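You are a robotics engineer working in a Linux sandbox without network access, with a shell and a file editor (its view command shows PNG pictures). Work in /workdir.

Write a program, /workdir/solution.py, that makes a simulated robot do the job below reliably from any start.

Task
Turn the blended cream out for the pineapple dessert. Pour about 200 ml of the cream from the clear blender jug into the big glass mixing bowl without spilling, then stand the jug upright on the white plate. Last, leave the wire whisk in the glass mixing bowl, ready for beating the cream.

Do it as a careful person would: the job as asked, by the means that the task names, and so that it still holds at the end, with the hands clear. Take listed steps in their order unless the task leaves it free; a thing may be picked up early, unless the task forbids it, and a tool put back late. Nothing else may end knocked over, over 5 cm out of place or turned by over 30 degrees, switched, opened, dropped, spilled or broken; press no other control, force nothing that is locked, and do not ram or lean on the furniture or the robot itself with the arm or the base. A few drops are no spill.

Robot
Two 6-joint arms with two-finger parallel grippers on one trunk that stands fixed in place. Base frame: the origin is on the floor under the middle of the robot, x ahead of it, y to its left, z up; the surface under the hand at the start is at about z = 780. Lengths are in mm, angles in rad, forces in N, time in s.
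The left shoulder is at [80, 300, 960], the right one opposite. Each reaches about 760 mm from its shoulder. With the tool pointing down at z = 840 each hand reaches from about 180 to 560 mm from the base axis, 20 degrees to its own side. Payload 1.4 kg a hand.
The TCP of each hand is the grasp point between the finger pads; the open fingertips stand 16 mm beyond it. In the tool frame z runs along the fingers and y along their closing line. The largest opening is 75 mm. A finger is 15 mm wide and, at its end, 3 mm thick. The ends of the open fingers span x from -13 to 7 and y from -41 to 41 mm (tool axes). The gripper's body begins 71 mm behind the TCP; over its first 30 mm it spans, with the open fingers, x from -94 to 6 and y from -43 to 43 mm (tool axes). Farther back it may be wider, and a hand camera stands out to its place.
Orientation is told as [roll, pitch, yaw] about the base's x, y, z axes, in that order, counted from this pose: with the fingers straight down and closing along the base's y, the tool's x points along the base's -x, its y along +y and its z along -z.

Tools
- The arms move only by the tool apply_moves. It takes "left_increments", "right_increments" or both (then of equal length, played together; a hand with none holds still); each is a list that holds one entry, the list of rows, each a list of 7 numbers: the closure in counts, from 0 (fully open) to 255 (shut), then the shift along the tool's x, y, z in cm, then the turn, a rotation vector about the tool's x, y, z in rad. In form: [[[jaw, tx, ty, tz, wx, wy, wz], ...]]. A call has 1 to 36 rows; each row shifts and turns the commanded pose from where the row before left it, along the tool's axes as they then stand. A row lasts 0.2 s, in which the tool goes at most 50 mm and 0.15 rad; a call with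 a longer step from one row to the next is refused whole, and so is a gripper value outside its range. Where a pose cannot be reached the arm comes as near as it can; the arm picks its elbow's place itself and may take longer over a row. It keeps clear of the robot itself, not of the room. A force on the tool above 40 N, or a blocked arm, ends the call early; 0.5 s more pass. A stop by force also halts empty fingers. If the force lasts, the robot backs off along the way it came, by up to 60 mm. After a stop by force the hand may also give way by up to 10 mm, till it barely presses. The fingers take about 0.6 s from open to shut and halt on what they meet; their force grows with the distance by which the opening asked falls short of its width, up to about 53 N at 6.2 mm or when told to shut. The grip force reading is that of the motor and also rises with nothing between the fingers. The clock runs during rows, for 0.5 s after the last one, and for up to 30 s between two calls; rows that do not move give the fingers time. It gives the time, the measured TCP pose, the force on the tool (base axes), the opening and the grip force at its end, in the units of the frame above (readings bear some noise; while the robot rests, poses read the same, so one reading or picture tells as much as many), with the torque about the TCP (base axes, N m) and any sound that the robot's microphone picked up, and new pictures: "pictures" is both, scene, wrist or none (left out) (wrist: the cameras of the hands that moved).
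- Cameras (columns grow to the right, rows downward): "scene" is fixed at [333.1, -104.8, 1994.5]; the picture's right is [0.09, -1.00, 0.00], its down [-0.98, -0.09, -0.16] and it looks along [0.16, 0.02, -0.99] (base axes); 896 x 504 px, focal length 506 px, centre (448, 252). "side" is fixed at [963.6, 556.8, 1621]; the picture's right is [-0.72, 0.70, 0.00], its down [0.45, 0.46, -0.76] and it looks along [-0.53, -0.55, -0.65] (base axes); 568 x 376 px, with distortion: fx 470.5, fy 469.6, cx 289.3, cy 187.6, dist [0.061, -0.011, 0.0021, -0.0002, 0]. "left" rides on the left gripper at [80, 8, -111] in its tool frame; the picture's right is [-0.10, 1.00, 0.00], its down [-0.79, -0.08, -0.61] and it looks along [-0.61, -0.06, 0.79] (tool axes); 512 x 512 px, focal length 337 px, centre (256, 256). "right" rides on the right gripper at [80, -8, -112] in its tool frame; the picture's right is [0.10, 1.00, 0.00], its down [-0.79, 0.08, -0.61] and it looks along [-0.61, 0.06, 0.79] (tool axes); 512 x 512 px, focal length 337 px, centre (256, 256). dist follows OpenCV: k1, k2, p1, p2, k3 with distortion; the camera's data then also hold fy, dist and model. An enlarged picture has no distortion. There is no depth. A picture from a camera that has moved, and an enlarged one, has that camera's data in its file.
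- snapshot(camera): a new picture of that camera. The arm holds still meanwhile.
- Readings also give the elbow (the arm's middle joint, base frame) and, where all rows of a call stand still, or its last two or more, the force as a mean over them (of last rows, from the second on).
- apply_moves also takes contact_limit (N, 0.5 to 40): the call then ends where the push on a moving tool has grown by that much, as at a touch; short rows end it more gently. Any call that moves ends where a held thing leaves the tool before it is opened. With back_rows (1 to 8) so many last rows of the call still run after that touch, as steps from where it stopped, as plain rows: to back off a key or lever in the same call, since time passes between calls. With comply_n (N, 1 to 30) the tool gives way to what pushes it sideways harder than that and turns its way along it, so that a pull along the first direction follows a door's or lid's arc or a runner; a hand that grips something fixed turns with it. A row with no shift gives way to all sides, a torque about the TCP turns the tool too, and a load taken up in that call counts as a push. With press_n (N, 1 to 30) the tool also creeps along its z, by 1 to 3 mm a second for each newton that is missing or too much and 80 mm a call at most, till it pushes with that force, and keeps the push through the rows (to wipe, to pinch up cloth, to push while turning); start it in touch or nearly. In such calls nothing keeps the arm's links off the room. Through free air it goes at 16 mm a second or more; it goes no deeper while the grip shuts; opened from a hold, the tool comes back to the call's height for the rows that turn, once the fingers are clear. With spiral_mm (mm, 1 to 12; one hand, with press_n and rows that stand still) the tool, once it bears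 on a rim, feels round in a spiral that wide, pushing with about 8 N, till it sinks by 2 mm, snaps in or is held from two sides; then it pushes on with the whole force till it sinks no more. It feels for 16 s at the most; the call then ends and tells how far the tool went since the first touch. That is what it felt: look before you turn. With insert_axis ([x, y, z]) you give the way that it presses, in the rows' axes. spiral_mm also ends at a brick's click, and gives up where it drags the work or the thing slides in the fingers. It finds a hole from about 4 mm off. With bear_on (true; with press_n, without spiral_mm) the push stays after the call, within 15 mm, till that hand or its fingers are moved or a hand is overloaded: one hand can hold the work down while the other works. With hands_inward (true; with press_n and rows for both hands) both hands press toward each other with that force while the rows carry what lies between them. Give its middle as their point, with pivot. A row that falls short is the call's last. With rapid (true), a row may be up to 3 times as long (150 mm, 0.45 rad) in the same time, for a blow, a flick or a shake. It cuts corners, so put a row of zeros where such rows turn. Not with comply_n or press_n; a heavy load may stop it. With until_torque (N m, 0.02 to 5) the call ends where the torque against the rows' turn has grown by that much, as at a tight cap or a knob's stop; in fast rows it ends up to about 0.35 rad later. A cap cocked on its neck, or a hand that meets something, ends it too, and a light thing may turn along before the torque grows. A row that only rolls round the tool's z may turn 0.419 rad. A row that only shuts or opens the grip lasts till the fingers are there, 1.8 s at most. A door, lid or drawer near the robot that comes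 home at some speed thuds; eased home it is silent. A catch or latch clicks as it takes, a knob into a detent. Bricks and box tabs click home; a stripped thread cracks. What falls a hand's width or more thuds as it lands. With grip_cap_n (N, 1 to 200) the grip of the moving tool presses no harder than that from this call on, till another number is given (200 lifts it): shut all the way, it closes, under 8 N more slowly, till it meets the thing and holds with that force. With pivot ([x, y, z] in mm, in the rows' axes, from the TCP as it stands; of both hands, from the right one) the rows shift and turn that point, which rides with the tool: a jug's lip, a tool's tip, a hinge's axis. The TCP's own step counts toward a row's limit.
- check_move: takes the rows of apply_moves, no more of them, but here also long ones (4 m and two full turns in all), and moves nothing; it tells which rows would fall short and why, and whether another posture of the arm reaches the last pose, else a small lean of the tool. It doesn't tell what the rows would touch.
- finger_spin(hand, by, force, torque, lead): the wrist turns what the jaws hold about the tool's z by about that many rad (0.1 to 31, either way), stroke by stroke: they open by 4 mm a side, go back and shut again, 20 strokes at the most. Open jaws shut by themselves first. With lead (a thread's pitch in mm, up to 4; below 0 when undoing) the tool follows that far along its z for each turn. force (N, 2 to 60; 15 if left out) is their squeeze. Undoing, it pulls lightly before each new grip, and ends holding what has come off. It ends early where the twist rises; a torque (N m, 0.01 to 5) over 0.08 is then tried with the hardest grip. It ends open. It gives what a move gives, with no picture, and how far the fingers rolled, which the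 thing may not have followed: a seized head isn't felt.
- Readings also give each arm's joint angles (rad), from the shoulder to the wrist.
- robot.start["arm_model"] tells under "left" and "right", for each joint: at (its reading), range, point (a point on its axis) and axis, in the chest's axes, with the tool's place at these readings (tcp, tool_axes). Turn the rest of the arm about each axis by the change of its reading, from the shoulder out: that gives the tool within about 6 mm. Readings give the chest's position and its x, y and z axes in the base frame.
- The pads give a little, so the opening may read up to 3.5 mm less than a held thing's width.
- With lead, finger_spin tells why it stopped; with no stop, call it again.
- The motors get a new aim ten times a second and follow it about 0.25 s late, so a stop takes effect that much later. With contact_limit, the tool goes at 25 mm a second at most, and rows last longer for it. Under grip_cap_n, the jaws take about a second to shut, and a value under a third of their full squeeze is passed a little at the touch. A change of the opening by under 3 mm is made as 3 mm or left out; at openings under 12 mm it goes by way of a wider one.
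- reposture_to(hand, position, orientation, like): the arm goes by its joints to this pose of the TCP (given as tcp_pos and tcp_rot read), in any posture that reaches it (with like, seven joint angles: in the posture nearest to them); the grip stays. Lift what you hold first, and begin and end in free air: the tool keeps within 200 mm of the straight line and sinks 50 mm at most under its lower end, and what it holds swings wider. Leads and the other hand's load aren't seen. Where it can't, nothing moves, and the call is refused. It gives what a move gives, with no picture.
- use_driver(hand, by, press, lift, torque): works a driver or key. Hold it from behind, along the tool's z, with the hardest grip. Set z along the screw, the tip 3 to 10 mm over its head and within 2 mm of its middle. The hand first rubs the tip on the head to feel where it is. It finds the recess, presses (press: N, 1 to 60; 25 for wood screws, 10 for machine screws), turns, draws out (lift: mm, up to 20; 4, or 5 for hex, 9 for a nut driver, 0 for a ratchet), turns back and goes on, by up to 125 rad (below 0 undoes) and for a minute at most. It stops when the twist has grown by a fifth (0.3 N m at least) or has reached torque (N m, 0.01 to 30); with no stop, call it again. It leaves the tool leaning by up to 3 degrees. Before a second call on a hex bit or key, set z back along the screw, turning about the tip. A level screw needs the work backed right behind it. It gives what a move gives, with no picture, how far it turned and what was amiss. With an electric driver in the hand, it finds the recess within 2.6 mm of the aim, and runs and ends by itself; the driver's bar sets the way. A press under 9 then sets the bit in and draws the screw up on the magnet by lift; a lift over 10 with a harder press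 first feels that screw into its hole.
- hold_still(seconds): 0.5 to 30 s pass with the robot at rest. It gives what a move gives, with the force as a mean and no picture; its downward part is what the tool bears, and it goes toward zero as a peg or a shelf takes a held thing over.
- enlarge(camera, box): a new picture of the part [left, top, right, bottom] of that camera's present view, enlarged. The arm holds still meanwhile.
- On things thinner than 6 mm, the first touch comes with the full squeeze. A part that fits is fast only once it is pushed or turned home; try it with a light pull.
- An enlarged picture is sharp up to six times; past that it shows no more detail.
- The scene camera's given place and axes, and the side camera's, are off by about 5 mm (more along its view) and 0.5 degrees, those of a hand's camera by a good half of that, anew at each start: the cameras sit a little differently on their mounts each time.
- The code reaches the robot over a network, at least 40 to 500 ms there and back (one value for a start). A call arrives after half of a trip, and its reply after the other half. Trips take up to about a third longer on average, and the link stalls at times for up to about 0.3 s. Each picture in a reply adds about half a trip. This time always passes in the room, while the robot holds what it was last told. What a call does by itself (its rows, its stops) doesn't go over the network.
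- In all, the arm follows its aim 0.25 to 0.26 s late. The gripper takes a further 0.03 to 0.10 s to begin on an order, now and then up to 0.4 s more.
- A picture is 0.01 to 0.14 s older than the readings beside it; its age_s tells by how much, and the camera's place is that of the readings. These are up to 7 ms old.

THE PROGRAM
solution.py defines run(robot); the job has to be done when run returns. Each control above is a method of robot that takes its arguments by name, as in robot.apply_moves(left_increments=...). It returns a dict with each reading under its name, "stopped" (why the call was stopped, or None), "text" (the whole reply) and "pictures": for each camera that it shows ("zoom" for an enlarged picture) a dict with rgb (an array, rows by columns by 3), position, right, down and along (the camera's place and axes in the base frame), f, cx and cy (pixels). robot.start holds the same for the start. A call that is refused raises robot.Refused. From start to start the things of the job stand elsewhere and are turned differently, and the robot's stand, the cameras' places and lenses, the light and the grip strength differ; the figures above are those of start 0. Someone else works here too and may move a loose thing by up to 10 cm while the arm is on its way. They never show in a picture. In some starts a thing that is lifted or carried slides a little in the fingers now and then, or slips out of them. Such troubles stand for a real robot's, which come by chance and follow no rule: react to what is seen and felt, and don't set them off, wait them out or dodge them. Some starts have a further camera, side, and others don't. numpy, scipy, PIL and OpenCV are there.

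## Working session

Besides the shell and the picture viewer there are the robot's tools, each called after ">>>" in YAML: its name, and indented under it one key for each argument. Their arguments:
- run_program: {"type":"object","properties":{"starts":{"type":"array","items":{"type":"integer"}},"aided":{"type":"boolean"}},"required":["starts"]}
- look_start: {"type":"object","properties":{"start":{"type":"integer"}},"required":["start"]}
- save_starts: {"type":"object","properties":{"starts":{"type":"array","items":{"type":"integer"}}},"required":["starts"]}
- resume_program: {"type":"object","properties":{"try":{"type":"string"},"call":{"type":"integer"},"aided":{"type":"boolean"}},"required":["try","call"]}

Start 0 reads:
time: 0.0
left_tcp_pos: [396.9, 299.5, 885.1]
left_tcp_rot: [0.007, 0.0, -0.011]
left_contact_force: [-0.2, -0.6, -0.6]
left_torque: [-0.03, 0.03, -0.01]
left_finger_gap: 74.9
left_grasp_force: 0.0
left_joint angles: [0.005, 0.466, 0.0, 1.627, 1.047, 1.578, -0.005]
left_elbow: [199.1, 299.0, 1196.2]
right_tcp_pos: [397.8, -297.8, 884.1]
right_tcp_rot: [0.01, -0.004, 0.005]
right_contact_force: [0.4, -1.0, 0.3]
right_torque: [-0.02, -0.02, 0.01]
right_finger_gap: 74.9
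right_grasp_force: 0.0
right_joint angles: [0.002, 0.468, 0.0, 1.628, 1.044, 1.56, -0.003]
right_elbow: [199.1, -299.9, 1196.1]
chest position: [-0.0, 0.1, 960.0]
chest axes: [[1.0, 0.0, 0.0], [0.0, 1.0, 0.0], [0.0, 0.0, 1.0]]
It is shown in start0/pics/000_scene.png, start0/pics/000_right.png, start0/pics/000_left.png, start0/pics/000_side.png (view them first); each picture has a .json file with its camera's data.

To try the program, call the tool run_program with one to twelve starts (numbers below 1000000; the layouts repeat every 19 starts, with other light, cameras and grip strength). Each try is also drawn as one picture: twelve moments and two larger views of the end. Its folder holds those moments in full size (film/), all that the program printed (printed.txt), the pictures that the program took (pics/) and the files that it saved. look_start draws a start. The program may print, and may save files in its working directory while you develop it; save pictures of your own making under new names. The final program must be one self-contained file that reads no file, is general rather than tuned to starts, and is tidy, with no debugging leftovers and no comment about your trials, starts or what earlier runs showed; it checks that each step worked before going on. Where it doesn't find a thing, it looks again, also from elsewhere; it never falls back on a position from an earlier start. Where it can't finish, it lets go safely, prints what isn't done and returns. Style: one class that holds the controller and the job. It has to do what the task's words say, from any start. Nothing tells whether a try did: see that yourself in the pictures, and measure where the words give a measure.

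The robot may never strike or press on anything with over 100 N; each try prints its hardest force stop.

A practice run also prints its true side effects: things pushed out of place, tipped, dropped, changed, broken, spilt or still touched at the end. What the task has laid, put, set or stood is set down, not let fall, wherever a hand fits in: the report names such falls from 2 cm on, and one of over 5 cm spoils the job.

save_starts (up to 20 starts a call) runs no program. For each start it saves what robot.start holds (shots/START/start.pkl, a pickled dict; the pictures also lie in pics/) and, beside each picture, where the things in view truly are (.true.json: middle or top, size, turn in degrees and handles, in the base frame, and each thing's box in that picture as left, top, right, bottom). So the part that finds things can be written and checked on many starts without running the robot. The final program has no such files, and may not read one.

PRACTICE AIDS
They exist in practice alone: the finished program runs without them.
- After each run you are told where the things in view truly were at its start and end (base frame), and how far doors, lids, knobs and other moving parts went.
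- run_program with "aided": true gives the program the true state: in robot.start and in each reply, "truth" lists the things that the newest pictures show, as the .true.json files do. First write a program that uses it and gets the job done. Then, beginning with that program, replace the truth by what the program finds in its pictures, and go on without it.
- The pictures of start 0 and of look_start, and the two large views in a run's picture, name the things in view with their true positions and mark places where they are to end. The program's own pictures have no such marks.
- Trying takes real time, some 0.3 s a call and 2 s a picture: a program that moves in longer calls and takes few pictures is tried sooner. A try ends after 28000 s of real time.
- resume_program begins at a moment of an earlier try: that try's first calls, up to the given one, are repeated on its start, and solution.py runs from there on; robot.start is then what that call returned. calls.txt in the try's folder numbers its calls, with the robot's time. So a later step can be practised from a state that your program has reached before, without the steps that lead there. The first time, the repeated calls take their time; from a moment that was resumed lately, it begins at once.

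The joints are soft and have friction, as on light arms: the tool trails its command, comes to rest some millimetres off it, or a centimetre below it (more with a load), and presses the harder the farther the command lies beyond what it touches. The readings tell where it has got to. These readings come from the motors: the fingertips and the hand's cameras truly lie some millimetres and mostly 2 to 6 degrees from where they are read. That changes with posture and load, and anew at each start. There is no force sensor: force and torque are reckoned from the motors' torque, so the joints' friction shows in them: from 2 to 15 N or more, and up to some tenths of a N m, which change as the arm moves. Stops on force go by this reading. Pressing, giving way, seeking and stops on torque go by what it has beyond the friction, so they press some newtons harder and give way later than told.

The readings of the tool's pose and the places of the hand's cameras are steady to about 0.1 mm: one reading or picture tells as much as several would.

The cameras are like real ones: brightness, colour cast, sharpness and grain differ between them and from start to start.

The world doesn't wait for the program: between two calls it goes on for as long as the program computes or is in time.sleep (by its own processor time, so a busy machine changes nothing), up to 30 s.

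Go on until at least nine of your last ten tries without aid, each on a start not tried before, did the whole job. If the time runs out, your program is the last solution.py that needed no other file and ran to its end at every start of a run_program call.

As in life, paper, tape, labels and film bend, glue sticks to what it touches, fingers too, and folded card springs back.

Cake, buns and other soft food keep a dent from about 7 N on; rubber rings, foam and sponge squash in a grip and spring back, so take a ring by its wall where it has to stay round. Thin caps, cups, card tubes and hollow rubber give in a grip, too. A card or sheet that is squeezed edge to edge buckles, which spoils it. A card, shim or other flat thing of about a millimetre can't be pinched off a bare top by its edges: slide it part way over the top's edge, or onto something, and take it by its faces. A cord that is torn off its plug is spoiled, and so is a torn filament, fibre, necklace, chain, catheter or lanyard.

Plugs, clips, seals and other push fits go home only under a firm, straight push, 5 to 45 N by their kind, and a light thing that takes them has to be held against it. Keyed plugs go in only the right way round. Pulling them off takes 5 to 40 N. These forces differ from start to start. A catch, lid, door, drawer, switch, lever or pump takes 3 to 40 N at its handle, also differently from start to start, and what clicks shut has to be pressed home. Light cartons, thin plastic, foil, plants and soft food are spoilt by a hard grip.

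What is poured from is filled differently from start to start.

```bash
cd /workdir; ls -laR . | head -60; for f in start0/pics/*.json; do echo $f; cat $f; echo; done; python3 -V; nproc; free -g
```

```text
.:
total 16
drwxr-xr-x  4 agent agent 4096 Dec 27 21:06 .
drwxr-xr-x 22 root  root  4096 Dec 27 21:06 ..
drwxr-xr-x  2 agent agent 4096 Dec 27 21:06 pics
drwxr-xr-x  3 agent agent 4096 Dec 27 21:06 start0

./pics:
total 8
drwxr-xr-x 2 agent agent 4096 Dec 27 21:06 .
drwxr-xr-x 4 agent agent 4096 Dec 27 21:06 ..

./start0:
total 12
drwxr-xr-x 3 agent agent 4096 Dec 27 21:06 .
drwxr-xr-x 4 agent agent 4096 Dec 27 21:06 ..
drwxr-xr-x 2 agent agent 4096 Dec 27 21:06 pics

./start0/pics:
total 1660
drwxr-xr-x 2 agent agent   4096 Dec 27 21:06 .
drwxr-xr-x 3 agent agent   4096 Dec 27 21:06 ..
-rw-r--r-- 1 agent agent    195 Jan  1  1970 000_left.json
-rw-r--r-- 1 agent agent 288296 Jan  1  1970 000_left.png
-rw-r--r-- 1 agent agent    192 Jan  1  1970 000_right.json
-rw-r--r-- 1 agent agent 342671 Jan  1  1970 000_right.png
-rw-r--r-- 1 agent agent    194 Jan  1  1970 000_scene.json
-rw-r--r-- 1 agent agent 696827 Jan  1  1970 000_scene.png
-rw-r--r-- 1 agent agent    273 Jan  1  1970 000_side.json
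-rw-r--r-- 1 agent agent 337470 Jan  1  1970 000_side.png
start0/pics/000_left.json
{"position": [317.5, 308.9, 995.2], "right": [0.107, 0.9942, 0.0074], "down": [0.7864, -0.0891, 0.6112], "along": [0.6084, -0.0596, -0.7914], "f": 337.4, "cx": 256.0, "cy": 256.0, "age_s": 0.096}
start0/pics/000_right.json
{"position": [318.1, -308.4, 995.6], "right": [-0.1026, 0.9946, 0.0105], "down": [0.785, 0.0744, 0.615], "along": [0.611, 0.0713, -0.7884], "f": 337.4, "cx": 256.0, "cy": 256.0, "age_s": 0.09}
start0/pics/000_scene.json
{"position": [333.1, -104.8, 1994.5], "right": [0.0937, -0.9956, 0.0], "down": [-0.982, -0.0924, -0.1647], "along": [0.164, 0.0154, -0.9863], "f": 506.4, "cx": 448.0, "cy": 252.0, "age_s": 0.08}
start0/pics/000_side.json
{"position": [963.6, 556.8, 1621.0], "right": [-0.7177, 0.6964, 0.0], "down": [0.4496, 0.4634, -0.7636], "along": [-0.5318, -0.5481, -0.6456], "f": 470.5, "cx": 289.3, "cy": 187.6, "fy": 469.6, "dist": [0.061, -0.011, 0.0021, -0.0002, 0], "model": "radial", "age_s": 0.082}
Python 3.13.15
2
               total        used        free      shared  buff/cache   available
Mem:               3           0           3           0           0           3
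Swap:              0           0           0
```

View /workdir/start0/pics/000_scene.png

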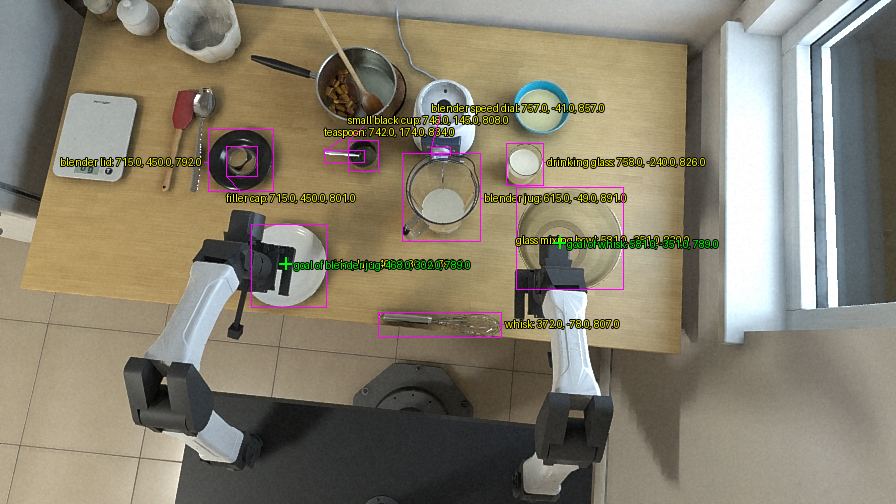

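View /workdir/start0/pics/000_right.png

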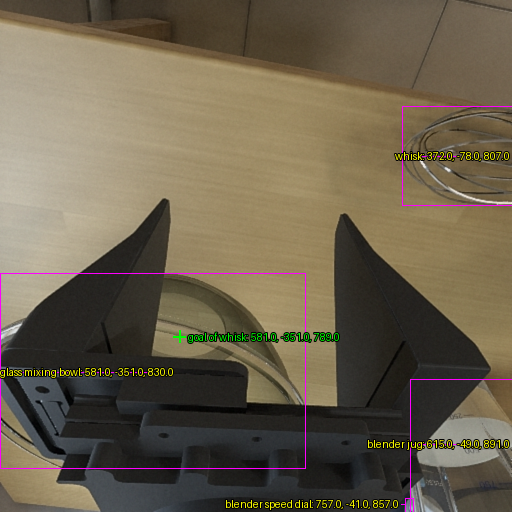

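View /workdir/start0/pics/000_left.png

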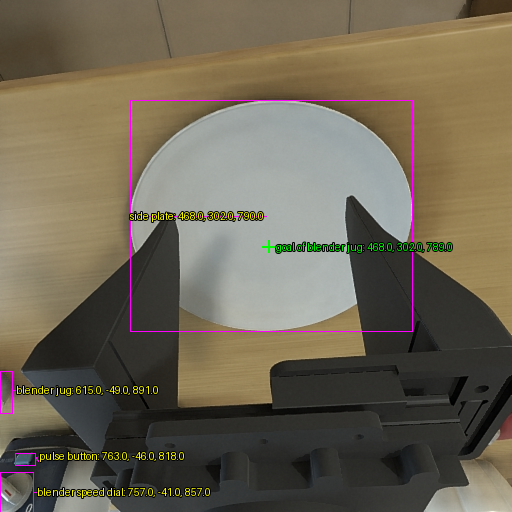

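View /workdir/start0/pics/000_side.png

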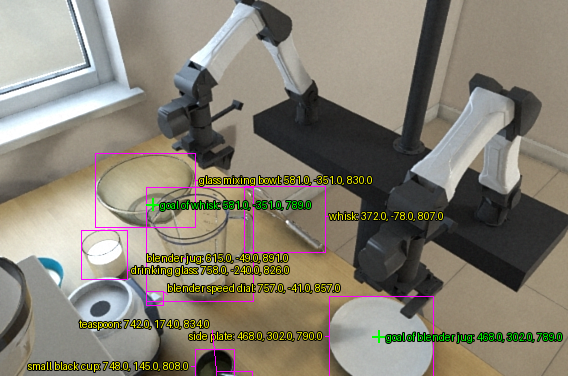

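>>> save_starts:
  starts: [0,1,2,3,4,5,6,7,8,9,10,11,12,13,14,15,16,17,18]

```text
shots/0: start.pkl, pics/000_scene.true.json, pics/000_right.true.json, pics/000_left.true.json, pics/000_side.true.json
shots/1: start.pkl, pics/000_scene.true.json, pics/000_right.true.json, pics/000_left.true.json, pics/000_side.true.json
shots/2: start.pkl, pics/000_scene.true.json, pics/000_right.true.json, pics/000_left.true.json, pics/000_side.true.json
shots/3: start.pkl, pics/000_scene.true.json, pics/000_right.true.json, pics/000_left.true.json, pics/000_side.true.json
shots/4: start.pkl, pics/000_scene.true.json, pics/000_right.true.json, pics/000_left.true.json, pics/000_side.true.json
shots/5: start.pkl, pics/000_scene.true.json, pics/000_right.true.json, pics/000_left.true.json, pics/000_side.true.json
shots/6: start.pkl, pics/000_scene.true.json, pics/000_right.true.json, pics/000_left.true.json, pics/000_side.true.json
shots/7: start.pkl, pics/000_scene.true.json, pics/000_right.true.json, pics/000_left.true.json, pics/000_side.true.json
shots/8: start.pkl, pics/000_scene.true.json, pics/000_right.true.json, pics/000_left.true.json, pics/000_side.true.json
shots/9: start.pkl, pics/000_scene.true.json, pics/000_right.true.json, pics/000_left.true.json, pics/000_side.true.json
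shots/10: start.pkl, pics/000_scene.true.json, pics/000_right.true.json, pics/000_left.true.json, pics/000_side.true.json
shots/11: start.pkl, pics/000_scene.true.json, pics/000_right.true.json, pics/000_left.true.json, pics/000_side.true.json
shots/12: start.pkl, pics/000_scene.true.json, pics/000_right.true.json, pics/000_left.true.json, pics/000_side.true.json
shots/13: start.pkl, pics/000_scene.true.json, pics/000_right.true.json, pics/000_left.true.json, pics/000_side.true.json
shots/14: start.pkl, pics/000_scene.true.json, pics/000_right.true.json, pics/000_left.true.json, pics/000_side.true.json
shots/15: start.pkl, pics/000_scene.true.json, pics/000_right.true.json, pics/000_left.true.json, pics/000_side.true.json
shots/16: start.pkl, pics/000_scene.true.json, pics/000_right.true.json, pics/000_left.true.json, pics/000_side.true.json
shots/17: start.pkl, pics/000_scene.true.json, pics/000_right.true.json, pics/000_left.true.json, pics/000_side.true.json
shots/18: start.pkl, pics/000_scene.true.json, pics/000_right.true.json, pics/000_left.true.json, pics/000_side.true.json
```

```bash
cd /workdir; ls shots/0 shots/0/pics; cat shots/0/pics/000_scene.true.json; echo; python3 -c "
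import pickle,pprint
s=pickle.load(open('shots/0/start.pkl','rb'))
for k,v in s.items():
    if k=='pictures':
        for c,p in v.items(): print(c,{a:(b if a!='rgb' else b.shape) for a,b in p.items()})
    else: print(k, end=' '); pprint.pprint(v,width=160)
"; pip list 2>/dev/null
```

```text
shots/0:
pics
start.pkl

shots/0/pics:
000_left.json
000_left.png
000_left.true.json
000_right.json
000_right.png
000_right.true.json
000_scene.json
000_scene.png
000_scene.true.json
000_side.json
000_side.png
000_side.true.json
{"time_s": 0.0, "things": [{"name": "blender jug", "centre": [615.0, -49.0, 891.0], "size": [207.0, 150.0, 221.0], "yaw": -38.0, "tilt": 0, "foot_top_z": [780.0, 1001.0], "handles": [[543.0, 7.0, 935.0]], "box": [402, 153, 480, 241]}, {"name": "glass mixing bowl", "centre": [581.0, -351.0, 830.0], "size": [230.0, 230.0, 101.0], "yaw": 175.0, "tilt": 0, "foot_top_z": [780.0, 881.0], "box": [516, 187, 623, 289]}, {"name": "side plate", "centre": [468.0, 302.0, 790.0], "size": [200.0, 197.0, 20.0], "yaw": 151.0, "tilt": 0, "foot_top_z": [780.0, 800.0], "box": [251, 224, 326, 307]}, {"name": "whisk", "centre": [372.0, -78.0, 807.0], "size": [289.0, 56.0, 53.0], "yaw": -91.0, "tilt": 0, "foot_top_z": [780.0, 833.0], "handles": [[371.0, 2.0, 794.0]], "box": [378, 312, 501, 337]}, {"name": "filler cap", "centre": [715.0, 450.0, 801.0], "size": [74.0, 74.0, 41.0], "yaw": -70.0, "tilt": 0, "foot_top_z": [781.0, 822.0], "box": [226, 146, 257, 176]}, {"name": "blender lid", "centre": [715.0, 450.0, 792.0], "size": [158.0, 154.0, 24.0], "yaw": -70.0, "tilt": 0, "foot_top_z": [780.0, 803.0], "box": [208, 129, 273, 191]}, {"name": "drinking glass", "centre": [758.0, -240.0, 826.0], "size": [79.0, 79.0, 92.0], "yaw": -90.0, "tilt": 0, "foot_top_z": [780.0, 872.0], "box":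 [506, 143, 543, 185]}, {"name": "teaspoon", "centre": [742.0, 174.0, 834.0], "size": [140.0, 29.0, 14.0], "yaw": -75.0, "tilt": 45, "foot_top_z": [778.0, 889.0], "handles": [[738.0, 187.0, 847.0]], "box": [324, 150, 364, 162]}, {"name": "small black cup", "centre": [748.0, 145.0, 808.0], "size": [69.0, 69.0, 56.0], "yaw": -90.0, "tilt": 0, "foot_top_z": [780.0, 836.0], "box": [348, 140, 378, 171]}, {"name": "blender speed dial", "centre": [757.0, -41.0, 857.0], "handles": [[749.0, -41.0, 857.0]], "moves": "turns", "axis": [1.0, 0.0, 0.0], "pivot": [765.0, -41.0, 857.0], "now": 0.0, "shut_open": [0.0, 135.0], "box": [431, 147, 450, 155]}, {"name": "pulse button", "centre": [763.0, -46.0, 818.0], "handles": [[760.0, -46.0, 818.0]], "moves": "slides", "axis": [1.0, 0.0, 0.0], "now": -0.0, "shut_open": [0.0, 3.0]}]}
stopped None
text ('time: 0.0\n'
 'left_tcp_pos: [396.9, 299.5, 885.1]\n'
 'left_tcp_rot: [0.007, 0.0, -0.011]\n'
 'left_contact_force: [-0.2, -0.6, -0.6]\n'
 'left_torque: [-0.03, 0.03, -0.01]\n'
 'left_finger_gap: 74.9\n'
 'left_grasp_force: 0.0\n'
 'left_joint angles: [0.005, 0.466, 0.0, 1.627, 1.047, 1.578, -0.005]\n'
 'left_elbow: [199.1, 299.0, 1196.2]\n'
 'right_tcp_pos: [397.8, -297.8, 884.1]\n'
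 'right_tcp_rot: [0.01, -0.004, 0.005]\n'
 'right_contact_force: [0.4, -1.0, 0.3]\n'
 'right_torque: [-0.02, -0.02, 0.01]\n'
 'right_finger_gap: 74.9\n'
 'right_grasp_force: 0.0\n'
 'right_joint angles: [0.002, 0.468, 0.0, 1.628, 1.044, 1.56, -0.003]\n'
 'right_elbow: [199.1, -299.9, 1196.1]\n'
 'chest position: [-0.0, 0.1, 960.0]\n'
 'chest axes: [[1.0, 0.0, 0.0], [0.0, 1.0, 0.0], [0.0, 0.0, 1.0]]')
time 0.0
left_tcp_pos [396.9, 299.5, 885.1]
left_tcp_rot [0.007, 0.0, -0.011]
left_contact_force [-0.2, -0.6, -0.6]
left_torque [-0.03, 0.03, -0.01]
left_finger_gap 74.9
left_grasp_force 0.0
left_joint angles [0.005, 0.466, 0.0, 1.627, 1.047, 1.578, -0.005]
left_elbow [199.1, 299.0, 1196.2]
right_tcp_pos [397.8, -297.8, 884.1]
right_tcp_rot [0.01, -0.004, 0.005]
right_contact_force [0.4, -1.0, 0.3]
right_torque [-0.02, -0.02, 0.01]
right_finger_gap 74.9
right_grasp_force 0.0
right_joint angles [0.002, 0.468, 0.0, 1.628, 1.044, 1.56, -0.003]
right_elbow [199.1, -299.9, 1196.1]
chest position [-0.0, 0.1, 960.0]
chest axes [[1.0, 0.0, 0.0], [0.0, 1.0, 0.0], [0.0, 0.0, 1.0]]
scene {'position': array([ 333.1, -104.8, 1994.5]), 'right': array([ 0.0937, -0.9956,  0.    ]), 'down': array([-0.982 , -0.0924, -0.1647]), 'along': array([ 0.164 ,  0.0154, -0.9863]), 'f': 506.4, 'cx': 448.0, 'cy': 252.0, 'age_s': 0.08, 'rgb': (504, 896, 3)}
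right {'position': array([ 318.1, -308.4,  995.6]), 'right': array([-0.1026,  0.9946,  0.0105]), 'down': array([0.785 , 0.0744, 0.615 ]), 'along': array([ 0.611 ,  0.0713, -0.7884]), 'f': 337.4, 'cx': 256.0, 'cy': 256.0, 'age_s': 0.09, 'rgb': (512, 512, 3)}
left {'position': array([317.5, 308.9, 995.2]), 'right': array([0.107 , 0.9942, 0.0074]), 'down': array([ 0.7864, -0.0891,  0.6112]), 'along': array([ 0.6084, -0.0596, -0.7914]), 'f': 337.4, 'cx': 256.0, 'cy': 256.0, 'age_s': 0.096, 'rgb': (512, 512, 3)}
side {'position': array([ 963.6,  556.8, 1621. ]), 'right': array([-0.7177,  0.6964,  0.    ]), 'down': array([ 0.4496,  0.4634, -0.7636]), 'along': array([-0.5318, -0.5481, -0.6456]), 'f': 470.5, 'cx': 289.3, 'cy': 187.6, 'fy': 469.6, 'dist': array([ 0.061 , -0.011 ,  0.0021, -0.0002,  0.    ]), 'model': 'radial', 'age_s': 0.082, 'rgb': (376, 568, 3)}
arm_model {'left': {'at': [0.00541, 0.46635, 0.0, 1.62734, 1.04807, 1.57813, -0.00454],
          'axis': [[0.0, 0.0, -1.0],
                   [0.0053, 1.0, 0.0],
                   [0.0, 0.0, 0.0],
                   [0.0053, 1.0, 0.0],
                   [0.0053, 1.0, 0.0],
                   [1.0, -0.0053, -0.0002],
                   [0.0001, -0.0073, 1.0]],
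          'point': [[60.0, 300.0, -40.9],
                    [80.0, 299.9, 0.0],
                    [80.0, 299.9, 0.0],
                    [198.7, 299.2, 235.8],
                    [440.9, 297.9, 165.4],
                    [480.4, 297.8, 91.4],
                    [440.9, 298.2, 56.1]],
          'range': [[-2.58309, 3.01942], [-1.53589, 2.05949], [0.0, 0.0], [0.03491, 3.05433], [-1.53589, 1.53589], [0.03491, 3.10669], [-2.05949, 2.05949]],
          'slides': [False, False, False, False, False, False, False],
          'tcp': [396.9, 299.6, -74.9],
          'tool_axes': [[-1.0, 0.0099, 0.0002], [0.0099, 0.9999, 0.0073], [-0.0001, 0.0073, -1.0]]},
 'right': {'at': [0.00157, 0.46775, 0.0, 1.62804, 1.04283, 1.56032, -0.00297],
           'axis': [[0.0, 0.0, 1.0],
                    [-0.0015, 1.0, 0.0],
                    [0.0, 0.0, 0.0],
                    [-0.0015, 1.0, 0.0],
                    [-0.0015, 1.0, 0.0],
                    [-1.0, -0.0015, -0.003],
                    [0.003, 0.0106, -0.9999]],
           'point': [[60.0, -300.0, -40.9],
                     [80.0, -299.9, 0.0],
                     [80.0, -299.9, 0.0],
                     [199.0, -299.8, 235.6],
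                     [441.1, -299.4, 164.8],
                     [480.8, -299.4, 90.9],
                     [441.4, -299.1, 55.5]],
           'range': [[-2.58309, 3.01942], [-1.53589, 2.05949], [0.0, 0.0], [0.03491, 3.05433], [-1.53589, 1.53589], [0.03491, 3.10669], [-2.05949, 2.05949]],
           'slides': [False, False, False, False, False, False, False],
           'tcp': [397.8, -297.9, -75.6],
           'tool_axes': [[-1.0, -0.0045, -0.0031], [-0.0045, 0.9999, 0.0105], [0.003, 0.0106, -0.9999]]}}
```

```bash
cd /workdir; python3 -c "
import pickle,json,numpy as np
for i in range(19):
    s=pickle.load(open(f'shots/{i}/start.pkl','rb'))
    t=json.load(open(f'shots/{i}/pics/000_scene.true.json'))
    print('---',i,list(s['pictures']),s['pictures']['scene']['position'],s['pictures']['scene']['f'],s['pictures']['scene']['along'],s['left_tcp_pos'],s['right_tcp_pos'],s['chest position'])
    for th in t['things']:
        if th['name'] in('blender jug','glass mixing bowl','side plate','whisk','drinking glass','blender speed dial'):
            print('  ',th['name'],th['centre'],th.get('size'),th.get('yaw'),th.get('tilt'),th.get('foot_top_z'),th.get('handles'))
    print('   others',[th['name'] for th in t['things'] if th['name'] not in('blender jug','glass mixing bowl','side plate','whisk','drinking glass','blender speed dial')])
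"
python3 -c "
from PIL import Image
for k in range(0,19,6):
    W=Image.new('RGB',(896*2,504*3))
    for j,i in enumerate(range(k,min(k+6,19))):
        W.paste(Image.open(f'/workdir/shots/{i}/pics/000_scene.png'),((j%2)*896,(j//2)*504))
    W.save(f'/tmp/m{k}.png')
"
```

```text
--- 0 ['scene', 'right', 'left', 'side'] [ 333.1 -104.8 1994.5] 506.4 [ 0.164   0.0154 -0.9863] [396.9, 299.5, 885.1] [397.8, -297.8, 884.1] [-0.0, 0.1, 960.0]
   blender jug [615.0, -49.0, 891.0] [207.0, 150.0, 221.0] -38.0 0 [780.0, 1001.0] [[543.0, 7.0, 935.0]]
   glass mixing bowl [581.0, -351.0, 830.0] [230.0, 230.0, 101.0] 175.0 0 [780.0, 881.0] None
   side plate [468.0, 302.0, 790.0] [200.0, 197.0, 20.0] 151.0 0 [780.0, 800.0] None
   whisk [372.0, -78.0, 807.0] [289.0, 56.0, 53.0] -91.0 0 [780.0, 833.0] [[371.0, 2.0, 794.0]]
   drinking glass [758.0, -240.0, 826.0] [79.0, 79.0, 92.0] -90.0 0 [780.0, 872.0] None
   blender speed dial [757.0, -41.0, 857.0] None None None None [[749.0, -41.0, 857.0]]
   others ['filler cap', 'blender lid', 'teaspoon', 'small black cup', 'pulse button']
--- 1 ['scene', 'right', 'left', 'side'] [ 651.5  824.7 1154.2] 604.9 [-0.2687 -0.9286 -0.2558] [398.9, 299.6, 885.8] [397.4, -302.7, 884.4] [-0.2, 0.1, 960.0]
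   blender jug [624.0, -42.0, 891.0] [207.0, 150.0, 221.0] -5.0 0 [780.0, 1001.0] [[533.0, -34.0, 935.0]]
   glass mixing bowl [563.0, -398.0, 830.0] [230.0, 230.0, 101.0] -176.0 0 [780.0, 881.0] None
   side plate [494.0, 236.0, 790.0] [200.0, 197.0, 20.0] -89.0 0 [780.0, 800.0] None
   whisk [446.0, -65.0, 807.0] [289.0, 56.0, 53.0] 89.0 0 [780.0, 833.0] [[447.0, -145.0, 794.0]]
   drinking glass [808.0, -240.0, 826.0] [79.0, 79.0, 92.0] -90.0 0 [780.0, 872.0] None
   others ['filler cap', 'blender lid', 'teaspoon', 'small black cup']
--- 2 ['scene', 'right', 'left', 'side'] [1055.4  631.2 1182.2] 652.4 [-0.6228 -0.7421 -0.2479] [397.7, 297.6, 884.4] [396.7, -301.7, 884.3] [-0.1, 0.2, 959.9]
   blender jug [688.0, -39.0, 891.0] [207.0, 150.0, 221.0] 9.0 0 [780.0, 1001.0] [[598.0, -54.0, 935.0]]
   glass mixing bowl [620.0, -270.0, 830.0] [230.0, 230.0, 101.0] -90.0 0 [780.0, 881.0] None
   side plate [570.0, 210.0, 790.0] [200.0, 197.0, 20.0] -90.0 0 [780.0, 800.0] None
   whisk [460.0, -80.0, 807.0] [289.0, 56.0, 53.0] -90.0 0 [780.0, 833.0] [[458.0, 0.0, 794.0]]
   drinking glass [808.0, -240.0, 826.0] [79.0, 79.0, 92.0] -90.0 0 [780.0, 872.0] None
   others ['filler cap', 'blender lid', 'teaspoon', 'small black cup']
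--- 3 ['scene', 'right', 'left', 'side'] [ 860.5  841.5 1255.1] 607.4 [-0.4319 -0.8367 -0.3368] [397.7, 300.8, 885.7] [398.8, -301.0, 884.8] [-0.1, 0.1, 959.9]
   blender jug [618.0, -21.0, 891.0] [207.0, 150.0, 221.0] -1.0 0 [780.0, 1001.0] [[527.0, -20.0, 935.0]]
   glass mixing bowl [627.0, -265.0, 830.0] [230.0, 230.0, 101.0] -2.0 0 [780.0, 881.0] None
   side plate [533.0, 309.0, 790.0] [200.0, 197.0, 20.0] -178.0 0 [780.0, 800.0] None
   whisk [441.0, -139.0, 807.0] [289.0, 56.0, 53.0] -98.0 0 [780.0, 833.0] [[451.0, -59.0, 794.0]]
   drinking glass [808.0, -240.0, 826.0] [79.0, 79.0, 92.0] -90.0 0 [780.0, 872.0] None
   others ['filler cap', 'blender lid', 'teaspoon', 'small black cup']
--- 4 ['scene', 'right', 'left', 'side'] [ 336.9 -378.4 1944.1] 575.1 [ 0.1428  0.2991 -0.9435] [396.7, 302.2, 884.8] [397.3, -299.5, 884.1] [-0.0, 0.0, 959.9]
   blender jug [624.0, -20.0, 891.0] [207.0, 150.0, 221.0] 76.0 0 [780.0, 1001.0] [[602.0, -109.0, 935.0]]
   glass mixing bowl [550.0, -405.0, 830.0] [230.0, 230.0, 101.0] 15.0 0 [780.0, 881.0] None
   side plate [482.0, 248.0, 790.0] [200.0, 197.0, 20.0] -104.0 0 [780.0, 800.0] None
   whisk [410.0, -80.0, 807.0] [289.0, 56.0, 53.0] -90.0 0 [780.0, 833.0] [[408.0, 0.0, 794.0]]
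   drinking glass [758.0, -240.0, 826.0] [79.0, 79.0, 92.0] -90.0 0 [780.0, 872.0] None
   blender speed dial [757.0, -41.0, 857.0] None None None None [[749.0, -41.0, 857.0]]
   others ['filler cap', 'blender lid', 'teaspoon', 'small black cup']
--- 5 ['scene', 'right', 'left', 'side'] [ 292.6  362.3 1897.1] 431.9 [ 0.1024 -0.3369 -0.936 ] [399.6, 303.0, 885.4] [397.6, -298.9, 884.3] [-0.0, -0.0, 959.9]
   blender jug [638.0, 4.0, 891.0] [207.0, 150.0, 221.0] -79.0 0 [780.0, 1001.0] [[622.0, 93.0, 935.0]]
   glass mixing bowl [583.0, -256.0, 830.0] [230.0, 230.0, 101.0] 177.0 0 [780.0, 881.0] None
   side plate [457.0, 320.0, 790.0] [200.0, 197.0, 20.0] -130.0 0 [780.0, 800.0] None
   whisk [410.0, -30.0, 807.0] [289.0, 56.0, 53.0] -90.0 0 [780.0, 833.0] [[408.0, 50.0, 794.0]]
   drinking glass [758.0, -190.0, 826.0] [79.0, 79.0, 92.0] -90.0 0 [780.0, 872.0] None
   others ['teaspoon', 'small black cup', 'filler cap', 'blender lid']
--- 6 ['scene', 'right', 'left', 'side'] [ 874.2  770.8 1165.9] 659.0 [-0.5076 -0.8277 -0.2394] [398.4, 300.9, 886.0] [398.6, -303.0, 885.5] [0.1, 0.0, 960.0]
   blender jug [590.0, -31.0, 891.0] [207.0, 150.0, 221.0] -66.0 0 [780.0, 1001.0] [[554.0, 53.0, 935.0]]
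   glass mixing bowl [530.0, -377.0, 830.0] [230.0, 230.0, 101.0] 166.0 0 [780.0, 881.0] None
   side plate [481.0, 249.0, 790.0] [200.0, 197.0, 20.0] 165.0 0 [780.0, 800.0] None
   whisk [410.0, -80.0, 807.0] [289.0, 56.0, 53.0] -90.0 0 [780.0, 833.0] [[408.0, 0.0, 794.0]]
   drinking glass [758.0, -240.0, 826.0] [79.0, 79.0, 92.0] -90.0 0 [780.0, 872.0] None
   blender speed dial [757.0, -41.0, 857.0] None None None None [[749.0, -41.0, 857.0]]
   others ['filler cap', 'blender lid', 'teaspoon', 'small black cup']
--- 7 ['scene', 'right', 'left', 'side'] [ 241.5 1147.2 1473.3] 692.4 [ 0.2396 -0.8804 -0.4091] [398.8, 299.1, 885.3] [397.1, -297.0, 884.2] [0.0, -0.1, 960.1]
   blender jug [649.0, 1.0, 891.0] [207.0, 150.0, 221.0] -175.0 0 [780.0, 1001.0] [[740.0, 9.0, 935.0]]
   glass mixing bowl [629.0, -253.0, 830.0] [230.0, 230.0, 101.0] 1.0 0 [780.0, 881.0] None
   side plate [629.0, 239.0, 790.0] [200.0, 197.0, 20.0] -169.0 0 [780.0, 800.0] None
   whisk [445.0, -45.0, 807.0] [289.0, 56.0, 53.0] 83.0 0 [780.0, 833.0] [[438.0, -125.0, 794.0]]
   drinking glass [808.0, -190.0, 826.0] [79.0, 79.0, 92.0] -90.0 0 [780.0, 872.0] None
   others ['teaspoon', 'small black cup', 'filler cap', 'blender lid']
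--- 8 ['scene', 'right', 'left', 'side'] [ 937.7  853.8 1229.9] 637.8 [-0.5018 -0.8108 -0.3014] [399.1, 300.9, 885.5] [398.7, -303.6, 884.4] [-0.1, 0.0, 959.9]
   blender jug [671.0, 76.0, 891.0] [207.0, 150.0, 221.0] -19.0 0 [780.0, 1001.0] [[585.0, 105.0, 935.0]]
   glass mixing bowl [620.0, -170.0, 830.0] [230.0, 230.0, 101.0] -90.0 0 [780.0, 881.0] None
   side plate [502.0, 357.0, 790.0] [200.0, 197.0, 20.0] 161.0 0 [780.0, 800.0] None
   whisk [447.0, 8.0, 807.0] [289.0, 56.0, 53.0] 83.0 0 [780.0, 833.0] [[440.0, -72.0, 794.0]]
   drinking glass [808.0, -140.0, 826.0] [79.0, 79.0, 92.0] -90.0 0 [780.0, 872.0] None
   others ['teaspoon', 'small black cup']
--- 9 ['scene', 'right', 'left', 'side'] [ 695.3  875.7 1278.1] 551.7 [-0.2721 -0.8836 -0.381 ] [397.9, 303.4, 885.6] [396.3, -300.6, 884.2] [-0.3, 0.0, 960.0]
   blender jug [676.0, -22.0, 891.0] [207.0, 150.0, 221.0] 100.0 0 [780.0, 1001.0] [[692.0, -111.0, 935.0]]
   glass mixing bowl [608.0, -345.0, 830.0] [230.0, 230.0, 101.0] 85.0 0 [780.0, 881.0] None
   side plate [518.0, 316.0, 790.0] [200.0, 197.0, 20.0] 180.0 0 [780.0, 800.0] None
   whisk [483.0, 53.0, 807.0] [289.0, 56.0, 53.0] -106.0 0 [780.0, 833.0] [[503.0, 131.0, 794.0]]
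   drinking glass [808.0, -190.0, 826.0] [79.0, 79.0, 92.0] -90.0 0 [780.0, 872.0] None
   others ['teaspoon', 'small black cup', 'filler cap', 'blender lid']
--- 10 ['scene', 'right', 'left', 'side'] [ -52.4 1209.1 1390.1] 692.4 [ 0.3273 -0.8753 -0.356 ] [398.1, 298.3, 885.0] [398.5, -299.9, 884.5] [-0.1, -0.0, 960.0]
   blender jug [609.0, 102.0, 891.0] [207.0, 150.0, 221.0] -100.0 0 [780.0, 1001.0] [[624.0, 191.0, 935.0]]
   glass mixing bowl [570.0, -170.0, 830.0] [230.0, 230.0, 101.0] -90.0 0 [780.0, 881.0] None
   side plate [459.0, 363.0, 790.0] [200.0, 197.0, 20.0] -168.0 0 [780.0, 800.0] None
   whisk [392.0, -41.0, 807.0] [289.0, 56.0, 53.0] -90.0 0 [780.0, 833.0] [[390.0, 39.0, 794.0]]
   drinking glass [758.0, -140.0, 826.0] [79.0, 79.0, 92.0] -90.0 0 [780.0, 872.0] None
   blender speed dial [757.0, 59.0, 857.0] None None None None [[749.0, 59.0, 857.0]]
   others ['teaspoon', 'small black cup', 'filler cap', 'blender lid', 'pulse button']
--- 11 ['scene', 'right', 'left', 'side'] [ 767.1  911.9 1256.6] 584.0 [-0.3285 -0.8772 -0.35  ] [399.7, 299.9, 885.1] [397.7, -301.0, 884.7] [-0.0, 0.0, 960.0]
   blender jug [680.0, 70.0, 891.0] [207.0, 150.0, 221.0] 175.0 0 [780.0, 1001.0] [[771.0, 62.0, 935.0]]
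   glass mixing bowl [620.0, -170.0, 830.0] [230.0, 230.0, 101.0] -90.0 0 [780.0, 881.0] None
   side plate [494.0, 347.0, 790.0] [200.0, 197.0, 20.0] -74.0 0 [780.0, 800.0] None
   whisk [460.0, 20.0, 807.0] [289.0, 56.0, 53.0] -90.0 0 [780.0, 833.0] [[458.0, 100.0, 794.0]]
   drinking glass [808.0, -140.0, 826.0] [79.0, 79.0, 92.0] -90.0 0 [780.0, 872.0] None
   others ['teaspoon', 'small black cup']
--- 12 ['scene', 'right', 'left', 'side'] [ 570.9  901.6 1198.7] 574.0 [-0.0974 -0.9466 -0.3074] [397.1, 297.3, 885.3] [398.3, -299.7, 884.6] [-0.0, -0.1, 959.9]
   blender jug [644.0, 4.0, 891.0] [207.0, 150.0, 221.0] -48.0 0 [780.0, 1001.0] [[582.0, 71.0, 935.0]]
   glass mixing bowl [632.0, -338.0, 830.0] [230.0, 230.0, 101.0] -93.0 0 [780.0, 881.0] None
   side plate [588.0, 282.0, 790.0] [200.0, 197.0, 20.0] -88.0 0 [780.0, 800.0] None
   whisk [460.0, -30.0, 807.0] [289.0, 56.0, 53.0] -90.0 0 [780.0, 833.0] [[458.0, 50.0, 794.0]]
   drinking glass [808.0, -190.0, 826.0] [79.0, 79.0, 92.0] -90.0 0 [780.0, 872.0] None
   others ['teaspoon', 'small black cup', 'filler cap', 'blender lid']
--- 13 ['scene', 'right', 'left', 'side'] [ 256.9   53.  1874.9] 516.7 [ 0.1849 -0.0835 -0.9792] [398.1, 301.1, 885.2] [397.2, -299.9, 884.6] [-0.1, 0.1, 960.1]
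   blender jug [654.0, 23.0, 891.0] [207.0, 150.0, 221.0] 95.0 0 [780.0, 1001.0] [[662.0, -68.0, 935.0]]
   glass mixing bowl [585.0, -241.0, 830.0] [230.0, 230.0, 101.0] -87.0 0 [780.0, 881.0] None
   side plate [442.0, 204.0, 790.0] [200.0, 197.0, 20.0] 179.0 0 [780.0, 800.0] None
   whisk [401.0, -120.0, 807.0] [289.0, 56.0, 53.0] -92.0 0 [780.0, 833.0] [[402.0, -40.0, 794.0]]
   drinking glass [758.0, -190.0, 826.0] [79.0, 79.0, 92.0] -90.0 0 [780.0, 872.0] None
   others ['teaspoon', 'small black cup', 'filler cap', 'blender lid']
--- 14 ['scene', 'right', 'left', 'side'] [ 869.9  804.7 1357.1] 579.9 [-0.3867 -0.8084 -0.4438] [399.8, 301.2, 885.1] [397.7, -299.5, 884.3] [-0.0, -0.0, 960.0]
   blender jug [751.0, 30.0, 891.0] [207.0, 150.0, 221.0] 95.0 0 [780.0, 1001.0] [[759.0, -61.0, 935.0]]
   glass mixing bowl [670.0, -220.0, 830.0] [230.0, 230.0, 101.0] -90.0 0 [780.0, 881.0] None
   side plate [556.0, 293.0, 790.0] [200.0, 197.0, 20.0] -174.0 0 [780.0, 800.0] None
   whisk [488.0, -55.0, 807.0] [289.0, 56.0, 53.0] 99.0 0 [780.0, 833.0] [[502.0, -134.0, 794.0]]
   others []
--- 15 ['scene', 'right', 'left', 'side'] [  43.3  875.4 1273.6] 674.9 [ 0.3518 -0.8233 -0.4454] [396.9, 303.1, 885.7] [398.4, -299.8, 884.5] [0.1, -0.1, 960.1]
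   blender jug [562.0, -2.0, 891.0] [207.0, 150.0, 221.0] 112.0 0 [780.0, 1001.0] [[596.0, -86.0, 935.0]]
   glass mixing bowl [565.0, -343.0, 830.0] [230.0, 230.0, 101.0] -8.0 0 [780.0, 881.0] None
   side plate [461.0, 344.0, 790.0] [200.0, 197.0, 20.0] -82.0 0 [780.0, 800.0] None
   whisk [410.0, -30.0, 807.0] [289.0, 56.0, 53.0] -90.0 0 [780.0, 833.0] [[408.0, 50.0, 794.0]]
   drinking glass [758.0, -190.0, 826.0] [79.0, 79.0, 92.0] -90.0 0 [780.0, 872.0] None
   others ['teaspoon', 'small black cup', 'filler cap', 'blender lid']
--- 16 ['scene', 'right', 'left', 'side'] [1006.2  740.6 1153.9] 646.5 [-0.5476 -0.8061 -0.2241] [393.1, 301.4, 887.5] [397.5, -297.3, 884.5] [0.1, 0.1, 959.9]
   blender jug [650.0, 50.0, 891.0] [207.0, 150.0, 221.0] -90.0 0 [780.0, 1001.0] [[650.0, 141.0, 935.0]]
   glass mixing bowl [613.0, -195.0, 830.0] [230.0, 230.0, 101.0] -6.0 0 [780.0, 881.0] None
   side plate [571.0, 275.0, 790.0] [200.0, 197.0, 20.0] -180.0 0 [780.0, 800.0] None
   whisk [438.0, -22.0, 807.0] [289.0, 56.0, 53.0] -89.0 0 [780.0, 833.0] [[434.0, 58.0, 794.0]]
   drinking glass [808.0, -190.0, 826.0] [79.0, 79.0, 92.0] -90.0 0 [780.0, 872.0] None
   others ['teaspoon', 'small black cup', 'filler cap', 'blender lid']
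--- 17 ['scene', 'right', 'left', 'side'] [ 106.6   -2.  1941. ] 692.4 [ 0.3471 -0.0127 -0.9377] [397.5, 300.5, 884.9] [394.0, -297.5, 884.1] [0.0, -0.0, 959.9]
   blender jug [659.0, 84.0, 891.0] [207.0, 150.0, 221.0] -88.0 0 [780.0, 1001.0] [[656.0, 175.0, 935.0]]
   glass mixing bowl [592.0, -338.0, 830.0] [230.0, 230.0, 101.0] -141.0 0 [780.0, 881.0] None
   side plate [482.0, 307.0, 790.0] [200.0, 197.0, 20.0] -3.0 0 [780.0, 800.0] None
   whisk [429.0, 12.0, 807.0] [289.0, 56.0, 53.0] 93.0 0 [780.0, 833.0] [[436.0, -68.0, 794.0]]
   drinking glass [808.0, -190.0, 826.0] [79.0, 79.0, 92.0] -90.0 0 [780.0, 872.0] None
   others ['teaspoon', 'small black cup', 'filler cap', 'blender lid']
--- 18 ['scene', 'right', 'left', 'side'] [ 789.4  881.4 1284.5] 589.7 [-0.3833 -0.8461 -0.3704] [397.0, 297.1, 885.0] [396.6, -300.8, 884.2] [-0.0, -0.0, 959.9]
   blender jug [619.0, 36.0, 891.0] [207.0, 150.0, 221.0] -22.0 0 [780.0, 1001.0] [[535.0, 70.0, 935.0]]
   glass mixing bowl [583.0, -223.0, 830.0] [230.0, 230.0, 101.0] 2.0 0 [780.0, 881.0] None
   side plate [485.0, 338.0, 790.0] [200.0, 197.0, 20.0] 10.0 0 [780.0, 800.0] None
   whisk [410.0, -30.0, 807.0] [289.0, 56.0, 53.0] -90.0 0 [780.0, 833.0] [[408.0, 50.0, 794.0]]
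   drinking glass [758.0, -190.0, 826.0] [79.0, 79.0, 92.0] -90.0 0 [780.0, 872.0] None
   others ['teaspoon', 'small black cup', 'filler cap', 'blender lid']
```

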